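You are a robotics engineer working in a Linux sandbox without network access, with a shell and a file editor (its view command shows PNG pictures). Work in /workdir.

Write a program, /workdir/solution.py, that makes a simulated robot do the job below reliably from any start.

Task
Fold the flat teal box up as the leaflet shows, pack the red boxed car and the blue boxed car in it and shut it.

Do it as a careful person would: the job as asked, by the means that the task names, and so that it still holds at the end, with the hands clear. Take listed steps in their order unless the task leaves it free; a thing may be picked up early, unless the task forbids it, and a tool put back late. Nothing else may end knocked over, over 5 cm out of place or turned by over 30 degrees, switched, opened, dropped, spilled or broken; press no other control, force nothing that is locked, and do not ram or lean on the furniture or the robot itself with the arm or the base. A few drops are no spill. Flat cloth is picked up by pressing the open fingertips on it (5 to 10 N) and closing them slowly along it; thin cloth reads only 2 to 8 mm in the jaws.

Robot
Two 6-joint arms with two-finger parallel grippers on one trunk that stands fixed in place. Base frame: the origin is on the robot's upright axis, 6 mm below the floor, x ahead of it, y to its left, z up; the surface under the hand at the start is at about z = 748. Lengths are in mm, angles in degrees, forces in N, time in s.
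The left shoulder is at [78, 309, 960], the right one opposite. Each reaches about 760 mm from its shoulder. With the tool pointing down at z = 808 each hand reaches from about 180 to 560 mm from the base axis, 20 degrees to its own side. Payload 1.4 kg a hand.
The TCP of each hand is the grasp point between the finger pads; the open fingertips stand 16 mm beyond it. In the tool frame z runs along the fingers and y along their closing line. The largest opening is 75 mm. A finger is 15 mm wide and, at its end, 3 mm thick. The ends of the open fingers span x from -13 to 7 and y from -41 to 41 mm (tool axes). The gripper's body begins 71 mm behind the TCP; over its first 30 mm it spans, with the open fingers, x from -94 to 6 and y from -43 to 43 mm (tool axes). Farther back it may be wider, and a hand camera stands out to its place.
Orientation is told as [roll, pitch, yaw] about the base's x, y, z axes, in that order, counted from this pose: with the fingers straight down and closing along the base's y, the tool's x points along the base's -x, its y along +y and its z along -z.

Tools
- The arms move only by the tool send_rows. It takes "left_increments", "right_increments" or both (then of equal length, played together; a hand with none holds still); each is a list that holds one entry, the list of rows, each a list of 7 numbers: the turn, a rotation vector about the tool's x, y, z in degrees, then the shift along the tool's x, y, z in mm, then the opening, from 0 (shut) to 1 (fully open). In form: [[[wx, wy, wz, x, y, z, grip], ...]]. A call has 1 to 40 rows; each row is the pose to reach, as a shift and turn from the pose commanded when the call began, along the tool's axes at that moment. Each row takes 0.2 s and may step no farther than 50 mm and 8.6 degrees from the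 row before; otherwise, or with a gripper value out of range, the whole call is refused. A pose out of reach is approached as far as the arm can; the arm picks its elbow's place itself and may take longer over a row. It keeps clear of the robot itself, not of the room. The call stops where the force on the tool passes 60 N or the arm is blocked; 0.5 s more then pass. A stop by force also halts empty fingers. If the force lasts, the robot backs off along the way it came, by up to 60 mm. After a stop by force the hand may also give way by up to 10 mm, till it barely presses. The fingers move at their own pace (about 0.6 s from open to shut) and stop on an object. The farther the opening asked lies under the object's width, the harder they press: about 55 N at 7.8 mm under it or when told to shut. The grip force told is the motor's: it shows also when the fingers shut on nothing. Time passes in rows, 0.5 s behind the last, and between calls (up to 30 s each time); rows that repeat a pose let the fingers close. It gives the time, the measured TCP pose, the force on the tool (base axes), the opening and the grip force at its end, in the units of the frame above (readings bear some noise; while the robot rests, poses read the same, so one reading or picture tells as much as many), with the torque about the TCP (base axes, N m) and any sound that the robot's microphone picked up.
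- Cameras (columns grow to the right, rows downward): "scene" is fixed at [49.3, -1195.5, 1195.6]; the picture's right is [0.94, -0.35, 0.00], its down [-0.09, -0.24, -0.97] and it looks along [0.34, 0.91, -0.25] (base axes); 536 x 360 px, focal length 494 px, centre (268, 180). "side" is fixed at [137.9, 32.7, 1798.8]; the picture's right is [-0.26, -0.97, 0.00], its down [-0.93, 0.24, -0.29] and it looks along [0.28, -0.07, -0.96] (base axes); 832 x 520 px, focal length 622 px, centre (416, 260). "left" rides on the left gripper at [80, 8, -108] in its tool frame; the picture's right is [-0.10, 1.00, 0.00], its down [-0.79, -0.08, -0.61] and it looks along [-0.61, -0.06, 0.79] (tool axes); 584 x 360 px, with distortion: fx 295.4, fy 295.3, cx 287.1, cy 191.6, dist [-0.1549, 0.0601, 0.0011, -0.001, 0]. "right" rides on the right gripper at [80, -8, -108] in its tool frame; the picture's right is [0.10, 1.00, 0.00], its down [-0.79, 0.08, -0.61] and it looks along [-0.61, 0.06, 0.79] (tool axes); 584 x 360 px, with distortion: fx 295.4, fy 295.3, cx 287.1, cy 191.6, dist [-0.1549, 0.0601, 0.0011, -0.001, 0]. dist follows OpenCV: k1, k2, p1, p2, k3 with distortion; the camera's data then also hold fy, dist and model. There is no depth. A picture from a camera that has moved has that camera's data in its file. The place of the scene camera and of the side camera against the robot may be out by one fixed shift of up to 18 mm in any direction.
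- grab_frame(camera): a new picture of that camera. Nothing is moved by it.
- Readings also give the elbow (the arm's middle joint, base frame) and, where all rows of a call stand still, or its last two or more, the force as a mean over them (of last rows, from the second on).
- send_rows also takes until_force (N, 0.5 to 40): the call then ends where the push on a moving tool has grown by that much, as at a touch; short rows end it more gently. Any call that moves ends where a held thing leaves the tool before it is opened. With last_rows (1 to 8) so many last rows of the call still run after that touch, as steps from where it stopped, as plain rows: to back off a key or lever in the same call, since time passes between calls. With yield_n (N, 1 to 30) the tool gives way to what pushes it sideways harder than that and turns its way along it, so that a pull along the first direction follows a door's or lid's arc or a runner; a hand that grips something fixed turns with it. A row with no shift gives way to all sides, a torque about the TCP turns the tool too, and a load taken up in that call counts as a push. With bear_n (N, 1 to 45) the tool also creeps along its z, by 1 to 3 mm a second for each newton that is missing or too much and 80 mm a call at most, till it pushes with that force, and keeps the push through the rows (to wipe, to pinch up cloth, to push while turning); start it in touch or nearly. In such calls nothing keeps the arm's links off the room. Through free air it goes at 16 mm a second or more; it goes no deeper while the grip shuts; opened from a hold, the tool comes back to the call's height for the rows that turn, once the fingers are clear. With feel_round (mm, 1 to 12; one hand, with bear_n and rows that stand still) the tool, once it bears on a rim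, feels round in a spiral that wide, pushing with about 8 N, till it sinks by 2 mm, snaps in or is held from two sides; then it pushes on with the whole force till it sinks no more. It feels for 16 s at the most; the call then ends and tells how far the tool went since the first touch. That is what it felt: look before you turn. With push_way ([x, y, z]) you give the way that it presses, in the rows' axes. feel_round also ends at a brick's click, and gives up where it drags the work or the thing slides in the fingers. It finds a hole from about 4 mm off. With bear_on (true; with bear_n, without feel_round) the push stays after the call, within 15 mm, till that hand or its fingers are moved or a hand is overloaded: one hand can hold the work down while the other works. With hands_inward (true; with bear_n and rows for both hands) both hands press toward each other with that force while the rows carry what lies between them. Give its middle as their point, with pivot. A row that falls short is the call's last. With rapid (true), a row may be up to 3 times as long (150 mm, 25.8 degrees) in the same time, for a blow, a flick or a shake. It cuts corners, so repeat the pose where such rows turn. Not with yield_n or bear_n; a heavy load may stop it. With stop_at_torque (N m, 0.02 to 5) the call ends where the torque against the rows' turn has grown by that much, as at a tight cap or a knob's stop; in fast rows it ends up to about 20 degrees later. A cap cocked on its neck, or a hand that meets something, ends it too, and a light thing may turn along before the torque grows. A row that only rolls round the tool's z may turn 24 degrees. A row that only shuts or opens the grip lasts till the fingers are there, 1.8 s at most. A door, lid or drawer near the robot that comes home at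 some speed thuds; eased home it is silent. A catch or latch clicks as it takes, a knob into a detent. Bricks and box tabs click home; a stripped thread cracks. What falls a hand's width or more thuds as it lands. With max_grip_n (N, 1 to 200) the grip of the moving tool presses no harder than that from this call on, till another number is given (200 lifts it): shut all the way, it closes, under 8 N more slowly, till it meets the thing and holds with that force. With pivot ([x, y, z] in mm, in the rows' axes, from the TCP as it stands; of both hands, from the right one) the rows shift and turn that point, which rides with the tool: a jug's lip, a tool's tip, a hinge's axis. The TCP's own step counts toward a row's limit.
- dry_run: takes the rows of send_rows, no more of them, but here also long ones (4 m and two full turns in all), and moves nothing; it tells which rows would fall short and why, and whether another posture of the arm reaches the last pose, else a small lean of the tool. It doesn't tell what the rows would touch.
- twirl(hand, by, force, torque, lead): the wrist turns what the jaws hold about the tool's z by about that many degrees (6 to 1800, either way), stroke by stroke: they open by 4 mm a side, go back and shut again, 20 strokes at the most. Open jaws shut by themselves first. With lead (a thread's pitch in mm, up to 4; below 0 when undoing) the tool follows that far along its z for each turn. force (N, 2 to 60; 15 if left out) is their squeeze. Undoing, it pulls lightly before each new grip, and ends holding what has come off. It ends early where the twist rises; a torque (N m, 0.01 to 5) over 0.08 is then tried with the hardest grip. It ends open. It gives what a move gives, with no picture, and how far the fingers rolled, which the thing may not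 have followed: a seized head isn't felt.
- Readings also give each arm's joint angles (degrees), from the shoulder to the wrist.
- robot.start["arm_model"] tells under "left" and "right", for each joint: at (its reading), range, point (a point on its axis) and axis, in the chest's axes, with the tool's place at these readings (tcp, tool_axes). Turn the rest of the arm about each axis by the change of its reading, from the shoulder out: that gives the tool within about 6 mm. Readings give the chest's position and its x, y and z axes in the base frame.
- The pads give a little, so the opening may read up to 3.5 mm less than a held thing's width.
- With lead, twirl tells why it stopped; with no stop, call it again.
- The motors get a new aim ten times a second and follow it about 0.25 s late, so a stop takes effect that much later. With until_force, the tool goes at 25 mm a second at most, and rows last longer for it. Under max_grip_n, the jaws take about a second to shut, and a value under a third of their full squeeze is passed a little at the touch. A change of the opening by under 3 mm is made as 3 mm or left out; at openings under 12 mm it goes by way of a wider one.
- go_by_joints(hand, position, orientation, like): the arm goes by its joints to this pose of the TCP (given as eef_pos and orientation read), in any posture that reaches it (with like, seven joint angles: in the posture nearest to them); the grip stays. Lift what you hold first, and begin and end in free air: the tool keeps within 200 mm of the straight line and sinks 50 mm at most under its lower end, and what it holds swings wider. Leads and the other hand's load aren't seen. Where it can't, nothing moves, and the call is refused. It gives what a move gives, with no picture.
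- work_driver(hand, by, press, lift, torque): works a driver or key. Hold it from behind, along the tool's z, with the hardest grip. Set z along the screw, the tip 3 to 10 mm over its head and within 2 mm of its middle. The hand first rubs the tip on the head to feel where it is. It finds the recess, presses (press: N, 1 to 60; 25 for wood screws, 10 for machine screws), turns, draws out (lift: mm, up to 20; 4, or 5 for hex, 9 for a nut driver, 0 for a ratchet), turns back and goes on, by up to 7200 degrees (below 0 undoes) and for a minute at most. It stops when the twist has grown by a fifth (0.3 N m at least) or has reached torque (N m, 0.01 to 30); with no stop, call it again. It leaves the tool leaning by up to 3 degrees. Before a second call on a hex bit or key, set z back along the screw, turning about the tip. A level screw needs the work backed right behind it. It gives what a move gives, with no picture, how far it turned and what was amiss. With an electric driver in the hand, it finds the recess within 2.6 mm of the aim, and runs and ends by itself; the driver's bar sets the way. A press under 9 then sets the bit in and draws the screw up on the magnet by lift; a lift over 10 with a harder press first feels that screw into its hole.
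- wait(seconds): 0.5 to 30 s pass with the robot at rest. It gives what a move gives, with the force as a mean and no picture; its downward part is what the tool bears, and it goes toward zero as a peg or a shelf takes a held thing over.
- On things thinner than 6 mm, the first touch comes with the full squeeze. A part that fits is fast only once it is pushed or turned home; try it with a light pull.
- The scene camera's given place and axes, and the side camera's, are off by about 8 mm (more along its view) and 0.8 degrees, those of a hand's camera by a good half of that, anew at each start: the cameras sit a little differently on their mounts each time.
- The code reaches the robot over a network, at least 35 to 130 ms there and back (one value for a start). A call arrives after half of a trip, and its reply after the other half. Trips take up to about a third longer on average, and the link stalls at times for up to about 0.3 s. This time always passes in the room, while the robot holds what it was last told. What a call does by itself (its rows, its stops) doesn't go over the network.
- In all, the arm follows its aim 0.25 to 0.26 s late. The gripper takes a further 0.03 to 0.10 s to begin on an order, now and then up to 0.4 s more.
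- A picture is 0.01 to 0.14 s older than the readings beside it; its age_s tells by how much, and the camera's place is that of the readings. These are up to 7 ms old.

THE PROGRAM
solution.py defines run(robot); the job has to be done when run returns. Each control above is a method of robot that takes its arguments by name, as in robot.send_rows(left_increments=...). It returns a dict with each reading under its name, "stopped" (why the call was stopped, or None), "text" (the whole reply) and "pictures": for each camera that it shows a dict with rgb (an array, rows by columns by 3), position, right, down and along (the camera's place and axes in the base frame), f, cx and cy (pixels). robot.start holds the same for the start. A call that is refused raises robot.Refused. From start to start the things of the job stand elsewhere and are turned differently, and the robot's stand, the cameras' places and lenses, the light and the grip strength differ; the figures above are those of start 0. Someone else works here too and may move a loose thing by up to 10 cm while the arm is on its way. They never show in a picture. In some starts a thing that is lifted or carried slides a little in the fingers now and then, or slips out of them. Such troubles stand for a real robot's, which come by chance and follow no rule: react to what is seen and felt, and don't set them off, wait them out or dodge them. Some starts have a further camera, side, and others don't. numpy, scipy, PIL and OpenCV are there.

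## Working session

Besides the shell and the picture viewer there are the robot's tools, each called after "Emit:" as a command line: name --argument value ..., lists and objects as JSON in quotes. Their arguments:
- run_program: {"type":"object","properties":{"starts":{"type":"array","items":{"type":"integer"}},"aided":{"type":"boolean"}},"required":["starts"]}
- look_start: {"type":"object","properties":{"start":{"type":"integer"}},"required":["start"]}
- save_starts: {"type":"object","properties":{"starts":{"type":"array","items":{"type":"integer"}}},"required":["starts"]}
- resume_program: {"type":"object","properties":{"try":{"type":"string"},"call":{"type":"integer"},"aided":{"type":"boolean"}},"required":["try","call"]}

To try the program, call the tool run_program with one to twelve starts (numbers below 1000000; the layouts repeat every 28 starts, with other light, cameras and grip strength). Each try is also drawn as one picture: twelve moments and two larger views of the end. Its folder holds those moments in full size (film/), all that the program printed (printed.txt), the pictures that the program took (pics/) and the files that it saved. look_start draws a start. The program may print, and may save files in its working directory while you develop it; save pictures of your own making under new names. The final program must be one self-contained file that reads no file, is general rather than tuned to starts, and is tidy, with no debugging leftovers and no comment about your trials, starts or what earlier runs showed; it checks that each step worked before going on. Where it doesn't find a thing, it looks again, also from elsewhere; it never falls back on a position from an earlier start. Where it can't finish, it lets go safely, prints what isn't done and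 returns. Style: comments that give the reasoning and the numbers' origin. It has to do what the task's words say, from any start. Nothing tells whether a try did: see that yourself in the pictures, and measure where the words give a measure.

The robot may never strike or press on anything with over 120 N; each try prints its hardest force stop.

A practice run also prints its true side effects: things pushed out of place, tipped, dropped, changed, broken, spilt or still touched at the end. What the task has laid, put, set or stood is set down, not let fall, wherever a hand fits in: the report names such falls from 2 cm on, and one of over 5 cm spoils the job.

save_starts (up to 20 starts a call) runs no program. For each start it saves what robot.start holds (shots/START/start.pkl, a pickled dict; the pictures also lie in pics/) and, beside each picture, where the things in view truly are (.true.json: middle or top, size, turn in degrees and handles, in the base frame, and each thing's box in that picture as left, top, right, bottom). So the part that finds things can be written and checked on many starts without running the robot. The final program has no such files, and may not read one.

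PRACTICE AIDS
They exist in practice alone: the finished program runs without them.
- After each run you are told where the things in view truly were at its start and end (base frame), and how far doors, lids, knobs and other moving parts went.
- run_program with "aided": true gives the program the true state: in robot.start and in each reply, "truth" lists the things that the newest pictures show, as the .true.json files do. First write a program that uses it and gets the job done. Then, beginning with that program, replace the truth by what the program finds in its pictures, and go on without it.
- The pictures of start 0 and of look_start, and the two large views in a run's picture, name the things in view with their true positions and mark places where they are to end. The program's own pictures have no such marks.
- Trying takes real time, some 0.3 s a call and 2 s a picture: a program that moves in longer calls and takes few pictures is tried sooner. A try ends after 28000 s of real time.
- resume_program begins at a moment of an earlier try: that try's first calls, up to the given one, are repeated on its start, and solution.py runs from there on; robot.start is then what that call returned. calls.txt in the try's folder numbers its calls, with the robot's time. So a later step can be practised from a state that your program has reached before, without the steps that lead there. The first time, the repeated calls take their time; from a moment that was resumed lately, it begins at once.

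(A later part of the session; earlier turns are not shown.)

```bash
cd /workdir && sed -n 520,1030p final.py
```

```text
        panels[side + ' slot'].limits[-2] += 0.05       # a slot is drawn as a patch on the floor
    return panels


def lineage(name):
    return [name] + lineage(PANELS[name].parent) if name else []


def teal_faces(name):
    """Both faces and the creases are teal; cut edges show the brown flutes."""
    panel = PANELS[name]
    beside = panel.corners + panel.sides / 2 + panel.normals[:-2]
    creases = np.any([other.covers(beside) for other in PANELS.values()], axis=0)
    return np.r_[creases, True, True] & ('slot' not in name)


def edge_samples(pitch=4):
    """Panel number, place and direction of points along every edge."""
    samples = [(k, corner + side * t + Z * z, side / norm(side))
               for k, panel in enumerate(PANELS.values())
               for corner, side in zip(panel.corners, panel.sides)
               for t in np.linspace(0, 1, int(norm(side) / pitch) + 2)[1:-1]
               for z in (0, CARD)]
    return map(np.array, zip(*samples))


PANELS = cut_pattern()
NAMES = list(PANELS)
TEAL_FACES = [teal_faces(name) for name in NAMES]
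TURNS_WITH = np.array([[hinge in lineage(name) for hinge in NAMES] for name in NAMES])
EDGE_PANEL, EDGE_POINT, EDGE_WAY = edge_samples()
# Points on the backs of the shut fingers, from their tips, in the tool's axes.
SHUT_FINGERS = np.array([(x, s * np.interp(z, (0, 16, 36, 56), (2.2, 5, 11, 19)), -z)
                         for z in range(0, 60, 2) for s in (-1, 1)
                         for x in np.linspace(-np.interp(z, (0, 51, 68), (5, 55, 94)), 5.5, 8)])


class Shape:
    """The panels in the box frame, at given crease angles."""

    def __init__(self, angles):
        self.places = {None: (np.eye(3), NOTHING)}
        for name, panel in PANELS.items():
            R, t = self.places[panel.parent]
            folded = R @ turn(panel.axis * angles.get(name, 0))
            self.places[name] = folded, t + (R - folded) @ panel.pivot
        self.R, self.t = (np.array([self.places[name][k] for name in NAMES]) for k in (0, 1))

    def spot(self, name, reach, along, z):
        """The point of a panel `reach` from its crease and `along` that crease,
        z above its outer face; and the way in which folding moves it."""
        panel, (R, t) = PANELS[name], self.places[name]
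        return R @ (panel.out * (panel.hinge + reach) + abs(panel.axis) * along + Z * z) + t, R[:, 2]

    def touch(self, name, reach, along, R):
        """Like spot, for the tips of shut fingers that just touch the outer face."""
        panel, (point, normal) = PANELS[name], self.spot(name, reach, along, 0)
        fingers = SHUT_FINGERS @ R.T @ self.places[name][0]
        over = panel.covers(fingers + panel.out * (panel.hinge + reach) + abs(panel.axis) * along)
        return point - normal * fingers[over, 2].max(), normal

    def cast(self, eye, points):
        """Whether the rays from the eye through the points first meet teal."""
        teal, depth = np.zeros(len(points), bool), np.full(len(points), np.inf)
        for panel, faces, R, t in zip(PANELS.values(), TEAL_FACES, self.R, self.t):
            normals = panel.normals @ R.T
            rate = normals @ (points - eye).T + 1e-9
            cross = (panel.limits - normals @ (eye - t))[:, None] / rate
            entries = np.where(rate < 0, cross, 0)
            entry = entries.max(0)
            hit = (entry < np.where(rate > 0, cross, np.inf).min(0)) & (entry < depth)
            teal[hit], depth[hit] = faces[entries[:, hit].argmax(0)], entry[hit]
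        return teal

    def edges(self, eye, width, wanted):
        """The wanted edge samples that the eye sees between teal and something
        else, both at least `width` radians wide: their numbers, places and
        directions, and the way from the teal side to the other."""
        points = np.einsum('nij,nj->ni', self.R[EDGE_PANEL], EDGE_POINT) + self.t[EDGE_PANEL]
        index = np.flatnonzero(wanted(points))
        points, ways = points[index], np.einsum('nij,nj->ni', self.R[EDGE_PANEL[index]], EDGE_WAY[index])
        distance = np.linalg.norm(points - eye, axis=1)
        across = np.cross(ways, points - eye)
        across /= np.linalg.norm(across, axis=1, keepdims=True)
        offsets = np.array([-width * distance, -0.2 + 0 * distance, 0.2 + 0 * distance, width * distance])
        teal = self.cast(eye, (points + offsets[..., None] * across).reshape(-1, 3)).reshape(4, -1)
        keep = (teal[0] == teal[1]) & (teal[1] != teal[2]) & (teal[2] == teal[3])
        across[teal[2]] *= -1
        return index[keep], points[keep], ways[keep], across[keep]


# ----------------------------------------------------------- seeing the box

Fit = namedtuple('Fit', 'frame angles axes origin covariance found share seen')
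# Outline of a finger: z, x of its back, its thickness (tool frame).
FINGER = ((17, -7, 3), (-20, -42, 12), (-58, -94, 29))
# How far a fit may stray from the expected tilts, yaw (degrees) and x, y, z.
CALIBRATED = vec(.3, .3, 4, 12, 12, 1.2)
UNCALIBRATED = vec(10, 10, 10, 60, 60, 60)


def sample(image, pixels):
    return map_coordinates(image, np.moveaxis(pixels, -1, 0)[::-1], order=1, mode='nearest')


class View:
    """A hand camera's picture, with the camera's place at that moment."""

    def __init__(self, arm, picture):
        self.arm, self.q, self.lens = arm, arm.q, picture
        self.locate()
        self.rgb = picture['rgb'].astype(np.float32)
        r, g, b = np.moveaxis(cv2.GaussianBlur(self.rgb, (0, 0), 0.6), 2, 0)
        self.cyan = (g + b) / 2 - r
        # +1 on teal in any light; -1 on wood, grey and the blue car.
        teal = (self.cyan - 2.5 * np.maximum(b - 1.3 * g, 0)) / (r + g + b + 30)
        # Slits and far cut edges are too thin to lose the colour: they count by their dip.
        around = cv2.morphologyEx(self.cyan, cv2.MORPH_CLOSE, np.ones((7, 7)))
        dip = (around - self.cyan) / (abs(around) + 12)
        self.teal = np.maximum(np.minimum((teal - 0.055) / 0.045, 1) - 4 * np.maximum(dip - 0.15, 0), -1)
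        self.free = self.not_robot()

    def locate(self):
        """Work out the camera's place with the arm's present calibration."""
        (p, R), (place, axes) = self.arm.pose(self.q), self.arm.mount()
        self.eye, self.axes, self.tip = p + R @ place, R @ axes, p + TIP * R[:, 2]

    def in_lens(self, points):
        """Pixels of points in the camera's frame; far off for those out of view."""
        k1, k2, p1, p2, _ = self.lens['dist']
        depth = np.maximum(points[..., 2], 1e-3)
        x, y = points[..., 0] / depth, points[..., 1] / depth
        rr = np.minimum(x * x + y * y, 3)
        x, y = np.clip(x, -9, 9), np.clip(y, -9, 9)
        radial = 1 + rr * (k1 + k2 * rr) + 2 * (p1 * y + p2 * x)
        return np.stack([self.lens['f'] * (x * radial + p2 * rr) + self.lens['cx'] - 0.5,
                         self.lens['fy'] * (y * radial + p1 * rr) + self.lens['cy'] - 0.5], axis=-1)

    def pixels(self, points):
        return self.in_lens((points - self.eye) @ self.axes)

    @staticmethod
    def lookup(image, pixels):
        column, row = np.moveaxis(np.rint(pixels).astype(int), -1, 0)
        return image[row.clip(0, image.shape[0] - 1), column.clip(0, image.shape[1] - 1)]

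    def not_robot(self):
        free = np.zeros(self.teal.shape, np.uint8)
        free[1:300, 1:-1] = 1               # the gripper's body fills the rows below
        for arm in self.arm.link.arms:
            p, R = arm.pose()
            for s in (-1, 1):
                finger = np.array([(x, s * (arm.width / 2 + y), z) for z, back, thick in FINGER
                                   for x in (back, 7) for y in (0, thick)]) @ R.T + p
                if ((finger - self.eye) @ self.axes[:, 2]).min() > 30:
                    cv2.fillConvexPoly(free, cv2.convexHull(self.pixels(finger).astype(np.int32)), 0)
            for centre, radius in arm.balls(arm.q + arm.offset(arm.q)) if arm is not self.arm else ():
                centre = centre + arm.shift
                depth = (centre - self.eye) @ self.axes[:, 2]
                if depth > radius:
                    cv2.circle(free, self.pixels(centre).astype(int).tolist(),
                               int(1.15 * radius * self.lens['f'] / depth), 0, -1)
        return cv2.erode(free, np.ones((9, 9), np.uint8)) > 0

    def normals(self, points, ways, across):
        pixels = self.pixels(points)
        normals = (self.pixels(points + ways) - pixels)[:, ::-1] * (1, -1)
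        normals *= np.sum(normals * (self.pixels(points + across) - pixels), axis=1, keepdims=True)
        return pixels, normals / (np.linalg.norm(normals, axis=1, keepdims=True) + 1e-12)

    @staticmethod
    def drops(image, pixels, normals, offsets):
        """By how much the image falls over 2 px, at offsets along the normals."""
        at = pixels[:, None] + normals[:, None] * offsets[..., None]
        return sample(image, at - normals[:, None]) - sample(image, at + normals[:, None])

    def find_edges(self, pixels, normals, reach):
        """Offsets along the normals to where the teal ends, and which were found."""
        offsets = np.arange(-reach, reach + 0.1, 0.5)
        drops = self.drops(self.teal, pixels, normals, offsets)
        drops *= self.lookup(self.free, pixels[:, None] + normals[:, None] * offsets[:, None])
        best = np.argmax(drops * np.exp(-0.5 * (offsets / reach) ** 2), axis=1)
        # The unscaled colour difference tells the exact place: blur doesn't shift it.
        near = offsets[best, None] + np.arange(-2, 2.1, 0.5)
        weights = self.drops(self.cyan, pixels, normals, near)
        weights = np.maximum(weights - 0.6 * weights.max(1, keepdims=True), 1e-6)
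        return np.sum(weights * near, 1) / weights.sum(1), drops[np.arange(len(best)), best] > 0.6

    def match(self, shape, axes, origin, reach, panels=True):
        """The model's edges in view, and where the picture has them."""
        index, points, ways, across = shape.edges(
            (self.eye - origin) @ axes, 1.7 / self.lens['f'],
            lambda points: panels & self.lookup(self.free, self.pixels(points @ axes.T + origin)))
        points = points @ axes.T + origin
        pixels, normals = self.normals(points, ways @ axes.T, across @ axes.T)
        return (index, points, pixels, normals) + self.find_edges(pixels, normals, reach)

    def search(self, frame, angles, reach, swing, step):
        """The frame within `reach` and `swing` that has most teal just inside
        the box's outline and least just outside, with that score."""
        eye, margin = frame.from_base(self.eye), 1.1 * step
        _, points, _, across = Shape(angles).edges(eye, margin / norm(eye), lambda points: points[:, 0] < np.inf)
        every = len(points) // 90 + 1
        probes = np.array([points - margin * across, points + margin * across])[:, ::every]
        grid = np.arange(-reach, reach + 0.1, step)
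        shifts = np.array([(x, y, 0) for x in grid for y in grid])
        teal, best = cv2.GaussianBlur(self.teal, (0, 0), 1.5) * self.free, []
        for yaw in np.linspace(-swing, swing, 2 * int(swing / step * 2) + 1):
            turned = Frame(frame.origin, frame.yaw + yaw)
            inside, outside = self.lookup(teal, self.pixels(turned.to_base(probes)[:, None] + shifts[:, None]))
            # An outline across plain card or plain table counts against a place.
            scores = (np.sum(inside - outside - 0.6 * abs(inside * outside), axis=1)
                      - np.linalg.norm(shifts, axis=1) / step / 3 - abs(yaw) / step)
            best.append((scores.max(), Frame(frame.origin + shifts[scores.argmax()], turned.yaw)))
        return max(best, key=lambda b: b[0])

    def scan(self, fit, name, low, high):
        """The angle of one crease at which most edges are where they should be."""
        k = NAMES.index(name)
        panels = (TURNS_WITH[:, k] | TURNS_WITH[k])[EDGE_PANEL]

        def score(angle):
            offsets, found = self.match(Shape({**fit.angles, name: angle}), fit.axes, fit.origin, 4, panels)[4:]
            return np.sum(found * np.exp(-0.5 * (offsets / 2) ** 2) - 0.35) - 0.01 * abs(angle - fit.angles[name])

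        return max(np.arange(low, high + 1, 2.0), key=score)

    def fit(self, frame, angles, spread=CALIBRATED, play=None, reaches=(10, 6, 4, 2.5, 2.5), skip=()):
        """Refine the box's pose and crease angles on the edges.  `play` tells by
        how much each crease may have changed; panels in `skip` are left out.
        The pose turns about the fingertip, where it has to be right."""
        spread = np.r_[spread, [(play or {}).get(name, 0.01) for name in NAMES]]
        panels = ~TURNS_WITH[:, [NAMES.index(name) for name in skip]].any(1)[EDGE_PANEL]
        x = np.zeros(len(spread))

        def state():
            R = turn(x[:3])
            return (R @ frame.axes, self.tip + R @ (frame.origin - self.tip) + x[3:6],
                    {name: angles.get(name, 0) + change for name, change in zip(NAMES, x[6:])})

        for reach in reaches:
            axes, origin, now = state()
            shape = Shape(now)
            index, points, pixels, normals, offsets, found = self.match(shape, axes, origin, reach, panels)
            # Pixels that an edge shifts per mm that its point moves, then per unknown.
            rate = np.array([np.sum((self.pixels(points + e) - pixels) * normals, 1) for e in np.eye(3)]).T
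            J = [np.radians(np.cross(points - self.tip, rate)), rate]
            for k, panel in enumerate(PANELS.values()):
                pivot = axes @ (shape.R[k] @ panel.pivot + shape.t[k]) + origin
                J.append(np.radians(np.cross(points - pivot, rate) @ axes @ shape.R[k] @ panel.axis)
                         * TURNS_WITH[EDGE_PANEL[index], k])
            J, change = np.column_stack(J), np.zeros(len(x))
            for scale in (1, 0.5, 0.25, 0.25):
                # Neighbouring samples share their errors: each counts as good to 2 px.
                weights = found / (1 + ((offsets - J @ change) / (scale * reach)) ** 2) / 2 ** 2
                covariance = np.linalg.inv((J.T * weights) @ J + np.diag(spread ** -2))
                change = covariance @ ((J.T * weights) @ offsets - x / spread ** 2)
            x += change
        good = found & (abs(offsets - J @ change) < 1.3)
        axes, origin, now = state()
        yaw = frame.yaw + x[2]
        level = Frame(self.tip - turn(Z * yaw) @ axes.T @ (self.tip - origin), yaw)
        seen = dict(zip(NAMES, np.bincount(EDGE_PANEL[index], good, len(NAMES))))
        return Fit(level, now, axes, origin, covariance, good.sum(), good.sum() / max(len(good), 1), seen)


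# -------------------------------------------------------------- calibration

def finger_outline(s):
    """Corners of the end of a fully open finger; the first is its very tip."""
    return np.array([(x, s * (38.2 + y), z)
                     for z, front, back, thick in ((16, 4, -3, 2.2), (0, 4.5, -20, 5), (-12, 5, -32, 8.5))
                     for x in (front, back) for y in (0, thick)])


def find_fingertips(views):
    """Pairs of a fingertip and its pixel.  Over many views the fingers stay
    dark and grey, while what lies behind them averages bright and coloured."""
    view = views[0]
    image = np.mean([abs(v.cyan) + 0.3 * np.minimum(v.rgb.max(2), 130) for v in views], axis=0)
    place, axes = view.arm.mount(0 * ERROR_SPREAD)
    tips, reach = [], 32
    for s in (-1, 1):
        pixels = view.in_lens((finger_outline(s) - place) @ axes)
        left, top = pixels[0].astype(int) - (22, 10)
        finger = np.ones((34 * 8, 44 * 8), np.float32)
        cv2.fillConvexPoly(finger, cv2.convexHull(((pixels - (left, top) + 0.5) * 8).astype(np.int32)), 0)
        scores = cv2.matchTemplate(image[top - reach:top + 34 + reach, left - reach:left + 44 + reach],
                                   cv2.resize(finger, (44, 34), interpolation=cv2.INTER_AREA), cv2.TM_CCOEFF_NORMED)
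        _, score, _, at = cv2.minMaxLoc(cv2.resize(scores, None, fx=8, fy=8, interpolation=cv2.INTER_CUBIC))
        if score > 0.8:
            tips.append((finger_outline(s)[0], pixels[0] + (np.array(at) + 0.5) / 8 - 0.5 - reach))
    return tips


def calibrate(arms, sights):
    """Set the arms' errors so that all (view, fit) pairs see the blank in one
    level frame, and return that frame."""
    # Play in the joints adds 0.15 degrees and 0.6 mm to a fit's own doubt.
    play = np.diag(vec(.15, .15, .15, .6, .6, .6) ** 2)
    weights = [np.linalg.inv(np.linalg.cholesky(fit.covariance[:6, :6] + play)) for _, fit in sights]
    terms = [view.arm.error_terms(view.q) for view, _ in sights]
    views = {arm: [view for view, _ in sights if view.arm is arm] for arm in arms}
    tips = {arm: find_fingertips(views[arm]) for arm in arms}
    guess = sights[-1][1].frame

    def unpack(x):
        return (dict(zip(arms, x[4:].reshape(2, -1) * ERROR_SPREAD)),
                Frame(guess.origin + x[:3], guess.yaw + x[3]))

    def misfits(x):
        errors, frame = unpack(x)
        mounts = {arm: arm.mount(errors[arm]) for arm in arms}
        result = []
        for (view, fit), term, weight in zip(sights, terms, weights):
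            p, R = view.arm.chain(view.q + (errors[view.arm][:18].reshape(3, 6) * term).sum(0))[:2]
            place, axes = mounts[view.arm]
            change = R @ axes @ view.axes.T
            result.append(weight @ np.r_[rotvec(change @ fit.axes @ frame.axes.T),
                                         p + R @ place + change @ (view.tip - view.eye)
                                         - frame.to_base((view.tip - fit.origin) @ fit.axes)])
        for arm, (place, axes) in mounts.items():
            result += [(views[arm][0].in_lens((tip - place) @ axes) - pixel) / 0.3 for tip, pixel in tips[arm]]
        return result + [x[4:]]

    x = np.concatenate([np.zeros(4)] + [arm.errors / ERROR_SPREAD for arm in arms])
    for _ in range(3):
        now = np.concatenate(misfits(x))
        J = np.array([np.concatenate(misfits(x + 0.01 * e)) - now for e in np.eye(len(x))]).T / 0.01
        x -= np.linalg.lstsq(J, now, rcond=None)[0]
    errors, frame = unpack(x)
    expect(max(map(norm, misfits(x)[:len(sights)])) < 4, 'the blank moved while it was looked at')
    # The views hardly tell a shift of both arms together, but on average the readings have the place right.
    shift = np.mean([arm.chain(MID_POSTURE)[0] - arm.chain(MID_POSTURE + errors[arm][:6])[0] for arm in arms], axis=0)
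    for arm in arms:
        arm.recalibrate(errors[arm], shift)
    return Frame(frame.origin + shift, frame.yaw)


# ---------------------------------------------------------- seeing the cars

Car = namedtuple('Car', 'place yaw length score')
CAR_LENGTH, CAR_HEIGHT = 86, 28             # middle of the sizes; the width is 0.42 of the length
CAR_SCORE = 0.45                            # a carton scores 0.5 to 1, other things of its colour less
# Points along the four sides of a carton, in lengths, with their outward normals.
CAR_RIM = np.array([(a, s * 0.21, 0, s) for s in (-1, 1) for a in np.linspace(-0.43, 0.43, 6)]
                   + [(s * 0.5, a, s, 0) for s in (-1, 1) for a in np.linspace(-0.16, 0.16, 6)])
# How white the print on a carton's top is: a car on a white panel, and a band with its name.
CAR_PRINT = vec(*map(int, '366533322223334553'
                          '398544444444445883'
                          '398222000002333883'
                          '399986312478888983'
                          '388888888888888883'
                          '211244444444441112'
                          '222244444444441122'))
CAR_TOP = np.array([(x / 18, y * 0.06) for y in range(-3, 4) for x in np.arange(-8.5, 9)])


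def car_images(view, colour):
    """A tint that is high on the carton, also under glare, and low on the wood
    and its shadows; and the whiteness."""
    r, g, b = rgb = np.moveaxis(cv2.GaussianBlur(view.rgb, (0, 0), 0.7), 2, 0)
    if colour == 'red':
        tint = (r - g - 1.2 * np.maximum(g - b, 0)) / (r + g + 150)
    else:
        tint = (b - np.maximum(g, r - 40)) / (b + g + 40)
    return tint, cv2.GaussianBlur(rgb.min(0), (0, 0), 1)


def outline_marks(view, tint, places, axes, length, margin):
    """How clearly the tint ends at each side of a carton, and how much of that side is in view."""
    rim, out = places[:, None] + length * CAR_RIM[:, :2] @ axes.T, CAR_RIM[:, 2:] @ axes.T
    # The outline runs along the foot of the sides in view and the top of the others.
    outline = rim + Z * CAR_HEIGHT * (np.sum((view.eye - rim) * out, axis=2, keepdims=True) < 0)
    pixels = view.pixels(np.array([outline + k * margin * out for k in (-1.2, -0.7, -0.2, 1.3)]))
    *inside, outside = sample(tint, pixels)             # one of the inner probes meets the top's thin border
    free = view.lookup(view.free, pixels[0])
    return np.array([np.tanh((np.max(inside, axis=0) - outside) / 0.1) * free, free]).reshape(2, -1, 4, 6).mean(3)


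def print_marks(view, tint, white, places, axes, length):
    """How like the print a carton's top is, either way round, and how much of it is in view."""
    pixels = view.pixels(places[:, None] + Z * CAR_HEIGHT + length * CAR_TOP @ axes.T)
    free = view.lookup(view.free, pixels)
    weights = free / (free.sum(1, keepdims=True) + 1e-6)

    def covariance(a, b):
        return np.sum(weights * a * b, -1) - np.sum(weights * a, -1) * np.sum(weights * b, -1)

    prints, white = np.array([[CAR_PRINT], [CAR_PRINT[::-1]]]), sample(white, pixels).astype(float)
    likeness = covariance(prints, white) / np.sqrt((covariance(prints, prints) + .1) * (covariance(white, white) + 20))
    coloured = np.clip(-covariance(prints, view.lookup(tint, pixels)) / 0.03, 0, 1)
    seen = np.tile(free.mean(1) ** 2, (2, 1))
    return np.array([(likeness * coloured * seen).T, seen.T])


def car_scores(images, places, yaw, length, margin):
    """How well a carton shows at each of the places, from 0 to 1.  The print
    counts most, since the outline is lost against a mat of the same colour."""
    axes = turn(Z * yaw)[:, :2]
    total, seen = sum(np.dstack([outline_marks(view, tint, places, axes, length, margin),
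                                 print_marks(view, tint, white, places, axes, length)])
                      for view, (tint, white) in images.items()
                      if view.lookup(view.free, view.pixels(places + Z * CAR_HEIGHT / 2)).any())
    marks = total / np.maximum(seen, 1)
    return np.sort(marks[:, :4], axis=1) @ vec(.12, .12, .08, .08) + 0.6 * marks[:, 4:].max(1)


def grid(centre, half, step):
    steps = np.arange(-half, half + 0.1, step)
    return centre + np.array([(x, y, 0) for x in steps for y in steps])


def find_car(views, colour, near, reach):
    """The likeliest carton of that colour within `reach` of `near`, at its height."""
    images, places = {view: car_images(view, colour) for view in views}, grid(near, reach, 5)
    places = places[np.any([view.lookup(cv2.dilate(tint, np.ones((35, 35))) * view.free > 0.07,
                                        view.pixels(places + Z * CAR_HEIGHT / 2))
                            for view, (tint, _) in images.items()], axis=0)]
    best = Car(near, 0, CAR_LENGTH, 0)
    if len(places) == 0:
        return best
    yaws = np.arange(0, 180, 10)
    scores = np.array([car_scores(images, places, yaw, CAR_LENGTH, 3.5) for yaw in yaws])
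    for _ in range(2):
        k, at = np.unravel_index(scores.argmax(), scores.shape)
        fine = grid(places[at], 6, 1.5)
        for yaw, length in product(yaws[k] + np.arange(-7.5, 8, 2.5), CAR_LENGTH + vec(-7, -3.5, 0, 3.5, 7)):
            found = car_scores(images, fine, yaw, length, 1.5)
            if found.max() > best.score:
                best = Car(fine[found.argmax()], yaw, length, found.max())
        scores[:, np.linalg.norm(places - places[at], axis=1) < 12] = -1
    return best


def table_edge(views, blank, y):
    """x of the table's near edge at this y: the line in front of the blank
    across which the pictures darken from the wood to the floor."""
    x, slope, along = np.meshgrid(np.arange(150, 271, 2), np.linspace(-0.2, 0.2, 41), np.arange(-90, 480, 15))
    points, scores = np.stack([x + slope * along, y + along, 0 * x + blank.origin[2]], axis=-1), 0
    for view in views:
        near, far, light = view.pixels(points - U * 4), view.pixels(points + U * 4), np.log(view.rgb[..., 0] + 15)
        scores += np.sum(np.clip(view.lookup(light, far) - view.lookup(light, near), -0.25, 0.25)
                         * view.lookup(view.free, near), axis=-1)
    corners = blank.to_base(np.vstack([panel.corners for panel in PANELS.values()]))
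    overhang = np.max(x[..., :1] + slope[..., :1] * (corners[:, 1] - y) - corners[:, 0], axis=-1)
    return x[..., 0].flat[np.argmax(scores * (overhang < 20))]

# ------------------------------------------------- keeping track of the work

# Views of the left hand, mirrored for the right: x and y looked at, the
# camera's heading, lean and its heading, distance.  The first is for parking.
SURVEY = ((430, 225, 160, 15, 160, 380), (430, 50, 135, 15, 135, 390),
          (430, 30, 85, 12, 110, 360), (420, 0, 185, 18, 125, 340))
CAR_VIEWS = ((470, 200, 175, 12, 170, 310), (320, 190, 100, 5, 60, 330), (260, 310, 50, 15, 270, 340),
             (340, 290, 150, -8, 150, 340), (540, 210, 200, 5, 150, 340))
# Where the cars wait (x, y, the camera's heading), clear of the box at every stage.
WAITING = {'red': (492, 215, 180), 'blue': (248, -242, 270)}


class Bench:
    """What is known of the box and the cars, and the looks that keep it true."""

    def __init__(self, robot):
        self.link = Link(robot)
        self.arms = self.left, self.right = self.link.arms
        self.frame = Frame(vec(390, 0, 740), 0.0)       # the first search starts here
        self.angles = dict.fromkeys(NAMES, 0.0)
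        self.loose = {}                                 # creases that can spring back, with their range
        self.unsure = {}                                # those of them that were worked since last seen
        self.place = None                               # where the box should be: x, y, yaw
        self.holder = self.carrier = None               # the arm that holds a wall, or a car
        self.cars = {}
        self.edge = 0                                   # x of the table's edge where the blue car is to wait

    def other(self, arm):
        return self.right if arm is self.left else self.left

    def on_table(self, x, y, yaw=0):
        return Frame(vec(x, y, self.frame.origin[2]), yaw)

    def viewpoint(self, arm, x, y, camera, lean, toward, distance):
        R = tool(arm.sign * camera, lean, arm.sign * toward)
        # This line of sight runs through the part of the picture that the hand leaves free.
        eye = self.on_table(x, arm.sign * y).origin - R @ vec(-.38, 0, .925) * distance
        return Pose(eye - R @ vec(80, 0, -108), R, OPEN, np.zeros(6))

    def view_from(self, arm, viewpoint):
        arm.travel(self.viewpoint(arm, *viewpoint))
        arm.trim()
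        return View(arm, self.link.picture(arm))

    def park(self, *arms):
        self.link.travel({arm: self.viewpoint(arm, *SURVEY[0]) for arm in arms}, rest=0, grip=200)

    def survey(self):
        """Find the flat blank, the cars and the table's edge, and calibrate the arms on the blank."""
        self.park(*self.arms)
        views, sights = [], []
        for arm in self.arms:
            views += [self.view_from(arm, viewpoint) for viewpoint in SURVEY]
            self.park(arm)
            self.other(arm).neighbour = arm.balls(arm.q)
        for view in views:
            frames = [view.search(self.on_table(390, 0, yaw), {}, 200, 30, 12) for yaw in range(-120, 181, 60)]
            fit = view.fit(max(frames, key=lambda f: f[0])[1], {}, UNCALIBRATED,
                           reaches=(24, 16, 12, 8, 5, 2.5, 2.5))
            if fit.share > 0.8 and fit.found > 100:
                sights.append((view, fit))
        expect(all(sum(view.arm is arm for view, _ in sights) >= 3 for arm in self.arms), 'the blank is not in sight')
        self.frame = calibrate(self.arms, sights)
```

```bash
cd /workdir && sed -n 1030,1500p final.py
```

```text
        self.frame = calibrate(self.arms, sights)
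        for view in views:
            view.locate()
        self.edge = table_edge(views, self.frame, WAITING['blue'][1])
        self.cars = {colour: find_car(views, colour, self.on_table(400, 180 * arm.sign).origin, 280)
                     for colour, arm in zip(('red', 'blue'), self.arms)}

    # The box

    def fit_box(self, view, frame):
        angles = dict(self.angles)
        play = {name: 3 if abs(angle) > 5 or name in self.unsure else 0.7 for name, angle in angles.items()}
        fit = view.fit(frame, angles, play=play, skip=self.unsure)
        for name in filter(self.unsure.get, NAMES):
            angles[name] = fit.angles[name] = view.scan(fit, name, *self.unsure[name])
        if self.unsure:
            fit = view.fit(self.on_table(*fit.frame.origin[:2], fit.frame.yaw), angles, play=play,
                           reaches=(5, 3.5, 2.5, 2.5))
        return fit

    def look(self, arm):
        """Bring the box's place and its creases up to date from this hand's camera."""
        def merit(fit):
            return fit.found * fit.share

        view = View(arm, self.link.picture(arm))
        fit = max((self.fit_box(view, frame) for frame in
                   (self.frame, view.search(self.frame, self.angles, 32, 8, 4)[1])), key=merit)
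        if fit.share < 0.7:
            wide = view.search(self.frame, self.angles, 126, 42, 7)[1]
            fit = max(fit, self.fit_box(view, view.search(wide, self.angles, 20, 8, 4)[1]), key=merit)
        expect(fit.share > 0.55 and fit.found > 30, 'the box does not look as it should')
        arm.frame, self.frame = fit.frame, self.on_table(*fit.frame.origin[:2], fit.frame.yaw)
        for name, doubt in zip(NAMES, np.sqrt(np.diag(fit.covariance))[6:]):
            if doubt < 2.6 and name in self.loose:
                self.angles[name] = fit.angles[name]
                self.unsure.pop(name, None)
            elif name in self.unsure and abs(fit.angles[name]) < 15 and fit.seen[name] > 8:
                self.angles[name] = 0               # from above, a flat panel looks like a slightly raised one
        return view

    def find_box(self):
        """Look from farther off, with all loose creases in doubt."""
        for viewpoint, arm in product(SURVEY[:0:-1], self.arms):
            self.unsure = dict(self.loose)
            arm.travel(self.viewpoint(arm, *viewpoint))
            try:
                return self.look(arm)
            except Trouble:
                continue
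            finally:
                self.park(arm)
        raise Trouble('the box is not in sight')

    def worked(self, name, peak):
        """Card that was bent to `peak` springs back to a good half of it."""
        self.angles[name] = max(self.angles[name], 0.58 * (peak - 14))
        high = np.clip(peak, self.loose.get(name, (0, 0))[1], 108)
        self.loose[name] = self.unsure[name] = (-40 if 'ear' in name else 0, high)

    def is_at(self, place, slack=1):
        return (norm(self.frame.origin[:2] - place[:2]) < 16 * slack
                and abs(wrap(self.frame.yaw - place[2])) < 5 * slack)

    def hover(self, arm, point, R, gap=OPEN):
        """Go to a point above the work, look, and set the jaws."""
        arm.frame = self.frame
        self.link.travel({arm: arm.at(point, R, OPEN)}, rest=2, grip=200)
        arm.trim()
        view = self.look(arm)
        expect(not self.place or self.is_at(self.place, 2.5), 'the box has left its place')
        arm.go(arm.at(point, R, OPEN), arm.at(point, R, gap))
        return view

    # The cars

    def arm_for(self, colour):
        return self.left if colour == 'red' else self.right

    def seek_car(self, colour):
        """Unless a car's place is known, look from more and more places, on its own side first."""
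        for arm in sorted(self.arms, key=lambda arm: arm is not self.arm_for(colour)):
            if self.cars[colour].score > CAR_SCORE:
                return
            views = []
            for viewpoint in CAR_VIEWS + SURVEY[1:3]:
                views.append(self.view_from(arm, viewpoint))
                self.cars[colour] = find_car(views, colour, self.on_table(400, 190 * arm.sign).origin, 300)
                if self.cars[colour].score > CAR_SCORE + 0.08:
                    break
            self.park(arm)
        expect(self.cars[colour].score > CAR_SCORE, f'the {colour} car is not in sight')


# ------------------------------------------------ moving the box and the cars

# Places of the box (x, y, yaw) where both arms reach the creases of a stage.
FOR_SIDES, FOR_FRONT = (336, 0, 0), (398, 22, -49)
FOR_BACK, FOR_WING, FOR_LID = (325, 60, -66), (380, 60, -77), (332, 32, -66)
CAR_GRIP = 3.4                              # N: a weak carton gives way at little more
OVER_WALL = 64                              # a car's underside while it crosses a wall of 45 mm
SIDE_WALLS = 'right wall', 'left wall'
FRONT_HOLD = vec(-65.5, 25, 20), tool(270, 15, 90)


def wall_hold(angle, name='right wall', along=35, lean=10, camera=180):
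    """Fingertips low on a side wall that stands at `angle`."""
    point = Shape({name: angle}).spot(name, 14, along, CARD / 2)[0]
    return point, turn(PANELS[name].axis * (angle - 90)) @ tool(camera, lean)


def tipped(hold, edge, angle):
    """The hold when the tray is tipped about its floor's edge at u = `edge`."""
    R = turn(V * np.copysign(angle, edge))
    return U * edge + R @ (hold[0] - U * edge), R @ hold[1]


def on_car(place, height, opening, camera, pitch=0, cant=0):
    """Pose with the fingertips at `height` on both sides of a car.  The pads
    widen away from the camera, so their middle lies 6 mm from the tips."""
    R = tool(camera, np.hypot(pitch, cant), camera + atan(cant, pitch))
    return Pose(place + Z * height + heading(camera) * 6 - TIP * R[:, 2], R, opening, np.zeros(6))


class Mover(Bench):
    def between(self, start, place, t):
        """The box's frame part of the way to a place.  It stays near the robot
        for as long as it can, since the leaflet stands close behind the lid."""
        x, y = place[:2] - start.origin[:2]
        return Frame(start.origin + vec(t * x - t * (1 - t) * abs(x), t * y, 0),
                     start.yaw + t * wrap(place[2] - start.yaw))

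    @staticmethod
    def slide(arm, spot, way, R, gap):
        """Draw a thing along with the fingertips, which grip it just better than the table does."""
        press = -Z * 8
        arm.go(arm.at(spot + Z * 8, R, gap), step=15)
        arm.go(arm.at(spot, R, gap), arm.at(spot, R, gap, force=press),
               arm.at(spot + way, R, gap, force=press + 3 * way / max(norm(way), 10)), step=7, rest=1)
        arm.go(arm.at(spot + way, R, gap), arm.at(spot + way + Z * 100, R, gap), rest=1)

    def drag(self, x, y):
        """Slide the flat blank toward a place."""
        shift = (x, y) - self.frame.origin[:2]
        way = np.r_[shift * 110 / max(110, norm(shift)), 0] @ self.frame.axes
        spot = (self.frame.from_base(self.on_table(385, 0).origin) - way / 2).clip(-60, 60) + Z * CARD
        arm = self.left if self.frame.to_base(spot + way / 2)[1] > 0 else self.right
        camera = 130 * arm.sign - self.frame.yaw
        R = tool(camera, 10, camera)
        self.hover(arm, spot + Z * 85, R)
        self.slide(arm, spot, way, R, OPEN)
        self.frame = Frame(self.frame.to_base(0.85 * way), self.frame.yaw)
        self.look(arm)
        self.park(arm)

    def pinch(self, arm, hold):
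        """Take hold of a standing wall."""
        (point, R), thickness = hold, 8.8 if hold is FRONT_HOLD else 2.2        # as the jaws read them
        self.hover(arm, point - R[:, 2] * 70, R, 32)
        arm.go(arm.at(point, R, 32), step=12)
        expect(arm.tip()[2] < point[2] + 9, 'the fingers did not get down over the wall')
        arm.jaws(0, grip=48, rest=3)
        expect(abs(arm.width - thickness) < 1 + thickness / 4, 'the wall is not between the fingers')
        self.holder = arm

    def carry(self, arm, hold, place):
        """Slide the box by the wall that is held."""
        start, poses = arm.frame, []
        for t in np.linspace(0, 1, 6):
            arm.frame = self.between(start, place, t)
            poses.append(arm.at(*hold))
        self.place, self.frame = place, self.on_table(*place)
        arm.go(*poses, step=8, swing=3, rest=2)

    def unpinch(self, arm, hold):
        point, R = hold
        arm.go(arm.at(point, R))
        arm.jaws(24)
        self.holder = None
        arm.go(arm.at(point - R[:, 2] * 65, R, 24), step=20)

    def let_go(self):
        """Ease off, set down a car that is held, and draw back along the fingers."""
        for arm in sorted(self.arms, key=lambda arm: arm is self.holder):
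            p, R = arm.pose()
            here, height = Pose(p, R, arm.aim.opening, np.zeros(6)), p[2] - self.frame.origin[2]
            with suppress(Trouble):
                arm.travel(here)
                if arm is self.carrier and arm.holding:
                    arm.go(here._replace(p=p - Z * (height - TIP - 6)), step=7, rest=2)
            with suppress(Trouble):
                arm.jaws(min(OPEN, arm.width + 16) if arm.width > 1 else 0)
                arm.go(arm.aim._replace(p=arm.aim.p - R[:, 2] * np.clip(170 - height, 0, 80)), step=15)
        self.holder = self.carrier = None
        for arm in self.arms:
            with suppress(Trouble):
                self.park(arm)
                self.link.resync(arm)

    def wall_holds(self, place):
        """Holds by which an arm gets the box to a place or part of the way, the best first."""
        walls = [name for name in SIDE_WALLS if self.angles[name] > 48]
        holds = [(arm, wall_hold(self.angles[name], name, along, lean, camera)) for lean, along, name, camera, arm in
                 product((0, 12, -12, 22, -22), (0, 35, -35), walls, (180, 0), self.arms)]
        if self.angles['front wall'] == 90:             # locked; later the lid stands between the side walls
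            holds.insert(0, (self.left, FRONT_HOLD))
        for t, (arm, hold) in product((1, 0.75, 0.5, 0.25), holds):
            (point, R), poses = hold, []
            for part in (0, t / 2, t):
                arm.frame = self.between(self.frame, place, part)
                poses += [arm.at(point, R), arm.at(point - R[:, 2] * 70, R)]
            if arm.can_reach(*poses, elbow=40):
                yield arm, hold, (*arm.frame.origin[:2], arm.frame.yaw)

    def hold_at(self, arm, hold, place):
        """Have the box at a place, held by a wall and pressed to the table."""
        if not self.holder:
            self.pinch(arm, hold)
        if not self.is_at(place):
            self.carry(arm, hold, place)
        self.place = place
        arm.go(arm.at(*hold, force=-Z * 6), rest=1)

    def bring(self, place, slack=1):
        """Move the box to a place by one of its side walls."""
        for _ in range(5):
            if self.is_at(place, slack):
                self.place = place
                return
            self.place = None
            self.park(*self.arms)
            arm, hold, goal = next(self.wall_holds(place), (None,) * 3)
            expect(arm, 'no hand can take hold of a wall')
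            self.pinch(arm, hold)
            self.carry(arm, hold, goal)
            self.unpinch(arm, hold)
            arm.jaws(OPEN, rest=2)
            self.look(arm)
            self.park(arm)
        raise Trouble('the box does not get to its place')

    def grasp(self, arm, place, yaw, toward=None, pitch=0):
        """A grasp of a car that is within reach, if any: camera, pitch, cant.  Unless
        told otherwise, the hand is upright with its camera toward the shoulder."""
        home = atan(*(arm.points[0] - place)[1::-1]) % 360
        for lean in sorted(range(-32, 41, 8), key=abs):
            for camera in sorted((yaw % 360, (yaw + 180) % 360), key=lambda c: abs(c - (toward or home))):
                grasp = camera, pitch + lean * cos(home - camera), np.clip(lean * sin(home - camera), -14, 14)
                if arm.can_reach(on_car(place, 5, OPEN, *grasp), on_car(place, 70, OPEN, *grasp)):
                    return grasp

    def draw_out(self, arm, colour):
        """Slide a car out from under the robot's shelf by the far end of its top."""
        car = self.cars[colour]
        expect(car.place[0] < SHELF_EDGE[0] + 90, f'the {colour} car is out of reach')
        arm.frame, R = Frame(car.place, 0), tool(150 * arm.sign, 44)
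        spot, way = heading(car.yaw) * cos(car.yaw) * 26 + vec(4, 0, CAR_HEIGHT), U * (275 - car.place[0])
        arm.travel(arm.at(spot + way + Z * 80, R))
        self.slide(arm, spot, way, R, 0)
        self.cars[colour] = car._replace(place=car.place + 0.85 * way)

    def pick_car(self, arm, colour, *wish):
        """Grip a car and raise it just off the table."""
        for _ in range(6):
            car = self.cars[colour]
            grasp = self.grasp(arm, car.place, car.yaw, *wish)
            if not grasp:
                self.draw_out(arm, colour)
                continue
            arm.travel(on_car(car.place, 70, OPEN, *grasp), rest=2)
            arm.trim()
            views = [View(arm, self.link.picture(arm))]
            seen = self.cars[colour] = find_car(views, colour, car.place, 110)
            expect(seen.score > CAR_SCORE, f'the {colour} car is not where it was')
            if norm(seen.place - car.place) < 15 and abs(wrap(seen.yaw - car.yaw, 180)) < 12:
                break
        else:
            raise Trouble(f'the hand does not get over the {colour} car')
        self.cars[colour] = seen._replace(score=0)       # its place is in doubt until it is set down
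        grasp = (grasp[0] + wrap(seen.yaw - grasp[0], 180),) + grasp[1:]
        arm.go(on_car(seen.place, 55, 66, *grasp), on_car(seen.place, 8, 66, *grasp), step=12, rest=1, grip=200)
        expect(norm(arm.pose()[0] - arm.aim.p) < 10, f'the fingers did not get down beside the {colour} car')
        arm.feel_shut(41 + 0.3 * abs(grasp[2]), CAR_GRIP)    # canted jaws meet it sooner
        self.carrier = arm
        arm.go(on_car(seen.place, 19, arm.aim.opening, *grasp), step=6)
        return grasp[:2]

    def carry_car(self, arm, colour, stops, pitch=0):
        """Carry it by way of (place, height of its underside, camera) stops."""
        arm.go(*(on_car(place, 8 + height, arm.aim.opening, camera, pitch) for place, height, camera in stops),
               step=14, swing=6, rest=1)
        expect(arm.holding, f'the {colour} car has left the fingers')

    def set_car_down(self, arm, colour, place, camera, pitch=0):
        # Aiming low makes up for the arm's friction, so the car stands before it is let go.
        for low in (4, -6):
            arm.go(on_car(place, low, arm.aim.opening, camera, pitch), step=7, rest=2)
            height = arm.pose()[0][2] - arm.aim.p[2] + low
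            expect(height < 25, f'the {colour} car does not get down')
            if height < 14:
                break
        opening = arm.width + 12
        arm.go(on_car(place, 7, arm.aim.opening, camera, pitch), on_car(place, 7, opening, camera, pitch))
        self.carrier = None
        for low in (-6, -25, -35):          # a carton can cling to a pad: the open fingers wipe it off downward
            arm.go(arm.aim._replace(opening=opening), on_car(place, low, opening, camera, pitch), step=9, rest=1)
            arm.go(on_car(place, 75, opening, camera, pitch), step=15)
            arm.jaws(OPEN, rest=2)
            views = [View(arm, self.link.picture(arm))]
            self.cars[colour], clinging = (find_car(views, colour, place + Z * height, 35) for height in (0, 67))
            if clinging.score < max(self.cars[colour].score, CAR_SCORE + 0.08):
                return
        self.cars[colour] = clinging._replace(score=0)
        raise Trouble(f'the {colour} car clings to a finger')

    def put_aside(self, colour):
        """Move a car to its waiting place, unless the blank still lies there."""
        inward = max(0, self.edge + 32 - WAITING[colour][0])     # well on the table, and still clear of the lid
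        x, y, camera = WAITING[colour] + inward * vec(1, -0.6, 0.6)
        goal = self.on_table(x, y, camera)
        outline = self.frame.from_base(goal.to_base(np.c_[CAR_RIM[:, :2] * (105, 170), 0 * CAR_RIM[:, 0]]))
        if any(panel.covers(outline).any() for panel in PANELS.values()):
            return
        self.seek_car(colour)
        if norm(self.cars[colour].place - goal.origin) < 10 and abs(wrap(self.cars[colour].yaw - camera, 180)) < 20:
            return
        arm = self.arm_for(colour)
        first, pitch = self.pick_car(arm, colour)
        start = self.cars[colour].place
        # The way bends toward the middle of the table, where nothing else stands.
        middle = (start + 2 * goal.origin) / 3 - V * arm.sign * min(30, 0.1 * norm(start - goal.origin))
        self.carry_car(arm, colour, [((start + middle) / 2, 11, (first + camera) / 2),
                                     (middle, 11, camera), (goal.origin, 11, camera)], pitch)
        self.set_car_down(arm, colour, goal.origin, camera, pitch)
        self.park(arm)

    def is_packed(self, colour):
        car = self.cars[colour]
        return car.score > CAR_SCORE and PANELS['floor'].covers(self.frame.from_base(car.place) * 1.25)

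    def slip(self, view, colour, camera):
        """How far a car has slid in the fingers.  Its size in the picture tells how far down."""
        held = view.tip - Z * 8 - heading(camera) * 6
        seen = max((find_car([view], colour, held - Z * down, 25) for down in (0, 6, 12, 18)),
                   key=lambda car: car.score - abs(car.length - self.cars[colour].length) / 50)
        return (seen.place - held) * (seen.score > CAR_SCORE)

    def pack(self, colour):
        """Set a car in its half of the tray.  It goes low as far as it can."""
        arm = self.arm_for(colour)
        self.seek_car(colour)
        if self.is_packed(colour):
            return
        half = vec(3, 30 * arm.sign, CARD)
        if arm is self.left:
            beside, camera, lean = self.frame.to_base((0, 125, 0)), (self.frame.yaw + 180) % 360, 0
            before = camera
        else:                               # between the lid and the robot's body, leaning off the lid
            beside, camera, lean, before = self.frame.to_base((100, -130, 0)), self.frame.yaw % 360, 8, 264
        (first, pitch), goal = self.pick_car(arm, colour, before, lean), self.frame.to_base(half)
        self.carry_car(arm, colour, [((self.cars[colour].place + beside) / 2, 11, (first + before) / 2),
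                                     (beside, 11, before), (beside, OVER_WALL, before)], pitch)
        sag = max(0, arm.aim.p[2] - arm.pose()[0][2])
        over = OVER_WALL + sag - self.slip(View(arm, self.link.picture(arm)), colour, before)[2] / 2
        self.carry_car(arm, colour, [(beside, over, before), ((beside + goal) / 2, over, before),
                                     (goal, over - 4, camera)], pitch)
        slip = self.slip(self.look(arm), colour, camera)
        goal, camera = arm.frame.to_base(half) - slip * (1, 1, 0.5), camera + wrap(arm.frame.yaw - camera, 180)
        self.carry_car(arm, colour, [(goal, over - 4, camera), (goal, 15, camera)], pitch)
        self.set_car_down(arm, colour, goal, camera, pitch)
        expect(self.is_packed(colour), f'the {colour} car is not in the box')

# ------------------------------------------------------------------ folding

# Strokes that fold an ear.  At each angle of the ear: the camera's heading, the
# lean and its heading, and the fingertips' place along and up the ear.
EAR_STROKES = {
    'right front ear': ((0, 270, 20, 270, 36, 23), (145, 270, 20, 270, 36, 23)),
    'left front ear': ((0, 265, 18, 135, 45, 15), (45, 262, 22, 135, 45, 15),
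                       (110, 226, 8, 135, 45, 22), (140, 213, 8, 135, 45, 22)),
    'right back ear': ((0, 175, 22, -25, 38, 20), (168, 200, 22, 15, 38, 20)),
    'left back ear': ((0, 200, 22, -5, 38, 20), (168, 185, 22, -25, 38, 20)),
}
# N that pin the card while a panel is still flat, and once it is up.  Fingers
# grip card with about a third of their push, and lifting a flat panel takes 5 N.
PRESS = 46, 29
# Ways to bite a flat panel's edge: the shove toward the crease and the grip, as parts of
# the press.  Slippery fingers need a hard shove, a slippery table a light one.
BITES = (0.13, 0.45), (0.28, 0.58), (0.02, 0.58), (0.2, 0.5), (0.07, 0.44)
STROKES = 20                                # on slippery card the bite holds only now and then
ROLL = ('front wall', 'wall top', 'inner wall')
ROLL_LINE = 25                              # v of the hand that rolls the front
# Angles of the wall's top, of the inner wall and of the hand, as the front is pushed over and then drawn down.
BENDS = (7, 5, 28), (19, 11, 36), (32, 13, 36), (45, 15, 36), (60, 16, 30), (74, 17, 22)
DRAWS = (50, 15, 48), (62, 16, 38), (74, 17, 27), (82, 25, 15), (82, 42, 8), (82, 61, -4)


def rolling_tool(pitch):
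    """Jaws across the front wall, the wrist leaning by `pitch` away from the tray."""
    return turn(V * -pitch) @ tool(270, np.interp(pitch, (20, 36), (15, 8)), 90)


def on_inner_wall(angles, reach=32):
    return Shape(dict(zip(ROLL, angles))).spot('inner wall', reach, ROLL_LINE, -1.2)


class Folder(Mover):
    bites = BITES
    curled = False                          # whether the front's top crease has been bent

    def hold_down(self, arm, u, v):
        """Press the floor to the table with shut fingers."""
        R, spot = tool(180, 22, 90 * arm.sign), vec(u, v, CARD)
        self.hover(arm, spot + Z * 72, R, 0)
        arm.go(arm.at(spot + Z * 7, R), step=15)
        arm.go(arm.at(spot, R), arm.at(spot, R, force=-Z * 18), step=5)

    def lift_off(self, arm):
        eased = arm.aim._replace(wrench=np.zeros(6))
        arm.go(eased, eased._replace(p=eased.p + Z * 80), step=20)

    def stance(self, name, leans=(0, 10, 20)):
        """The most upright way for a hand to straddle a side wall's crease, if any.
        It may lean toward its camera only: the other way the fingertips don't bite."""
        panel, arms = PANELS[name], self.arms if name == 'right wall' else self.arms[::-1]
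        for lean, along, camera, arm in product(leans, (0, -20, 20, -40, 40), (180, 0), arms):
            arm.frame, R = self.frame, tool(camera, lean, camera)
            spot = panel.out * (panel.hinge - 25) + U * along + Z * CARD
            if arm.can_reach(arm.at(spot + panel.out * 25 + Z * 68, R), elbow=46, *(
                    arm.at(spot, turn(panel.axis * tilt) @ R, gap, -panel.out, -Z * force)
                    for tilt, gap, force in ((-4, 65, 0), (0, 65, PRESS[0]), (12, 65, PRESS[0]), (38, 26, PRESS[1])))):
                return arm, name, along, R

    def crease(self, arm, name, along, R, peak, enough, tilt=38):
        """One stroke that folds up a panel beside one that lies on the table.
        Returns True instead if the panel already stands high enough."""
        panel = PANELS[name]
        hinge = panel.out * panel.hinge + abs(panel.axis) * along + Z * CARD
        tried, before = name in self.unsure, self.frame.to_base(hinge)
        self.hover(arm, hinge + Z * 68, R)
        if self.angles[name] > enough:
            return True
        if tried and self.angles[name] < 5:
            self.change_bite(norm(self.frame.to_base(hinge) - before) > 7)
        self.straddle(arm, name, hinge, R, peak, np.interp(self.angles[name], (25, 45), (tilt, 26)))
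        return False

    def change_bite(self, slid):
        """Go on to the next way to bite.  If the box slid, leave out shoves as hard as the last."""
        last, *others = self.bites
        self.bites = [bite for bite in others + [last] if not slid or bite[0] < max(last[0], 0.1)]

    def raise_side_wall(self, name):
        busy = None
        for _ in range(STROKES):
            stance = self.stance(name)
            expect(stance, f'the {name} is out of reach')
            if stance[0] is not busy:
                busy = stance[0]
                self.park(self.other(busy))
            if self.crease(*stance, 135, 58):
                return self.park(busy)
        raise Trouble(f'the {name} does not stay up')

    def straddle(self, arm, name, hinge, R, peak, tilt):
        """One finger stands on the card inside the crease; the other bites the
        panel's edge and lifts it as the hand tilts.  Once the panel is steep
        enough, shutting the jaws bends it over."""
        panel, start = PANELS[name], self.angles[name]
        inside = min(panel.length + 7, 70 - panel.length * cos(start))
        level = -2.7                        # at this tilt the outer finger is down on the table
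```

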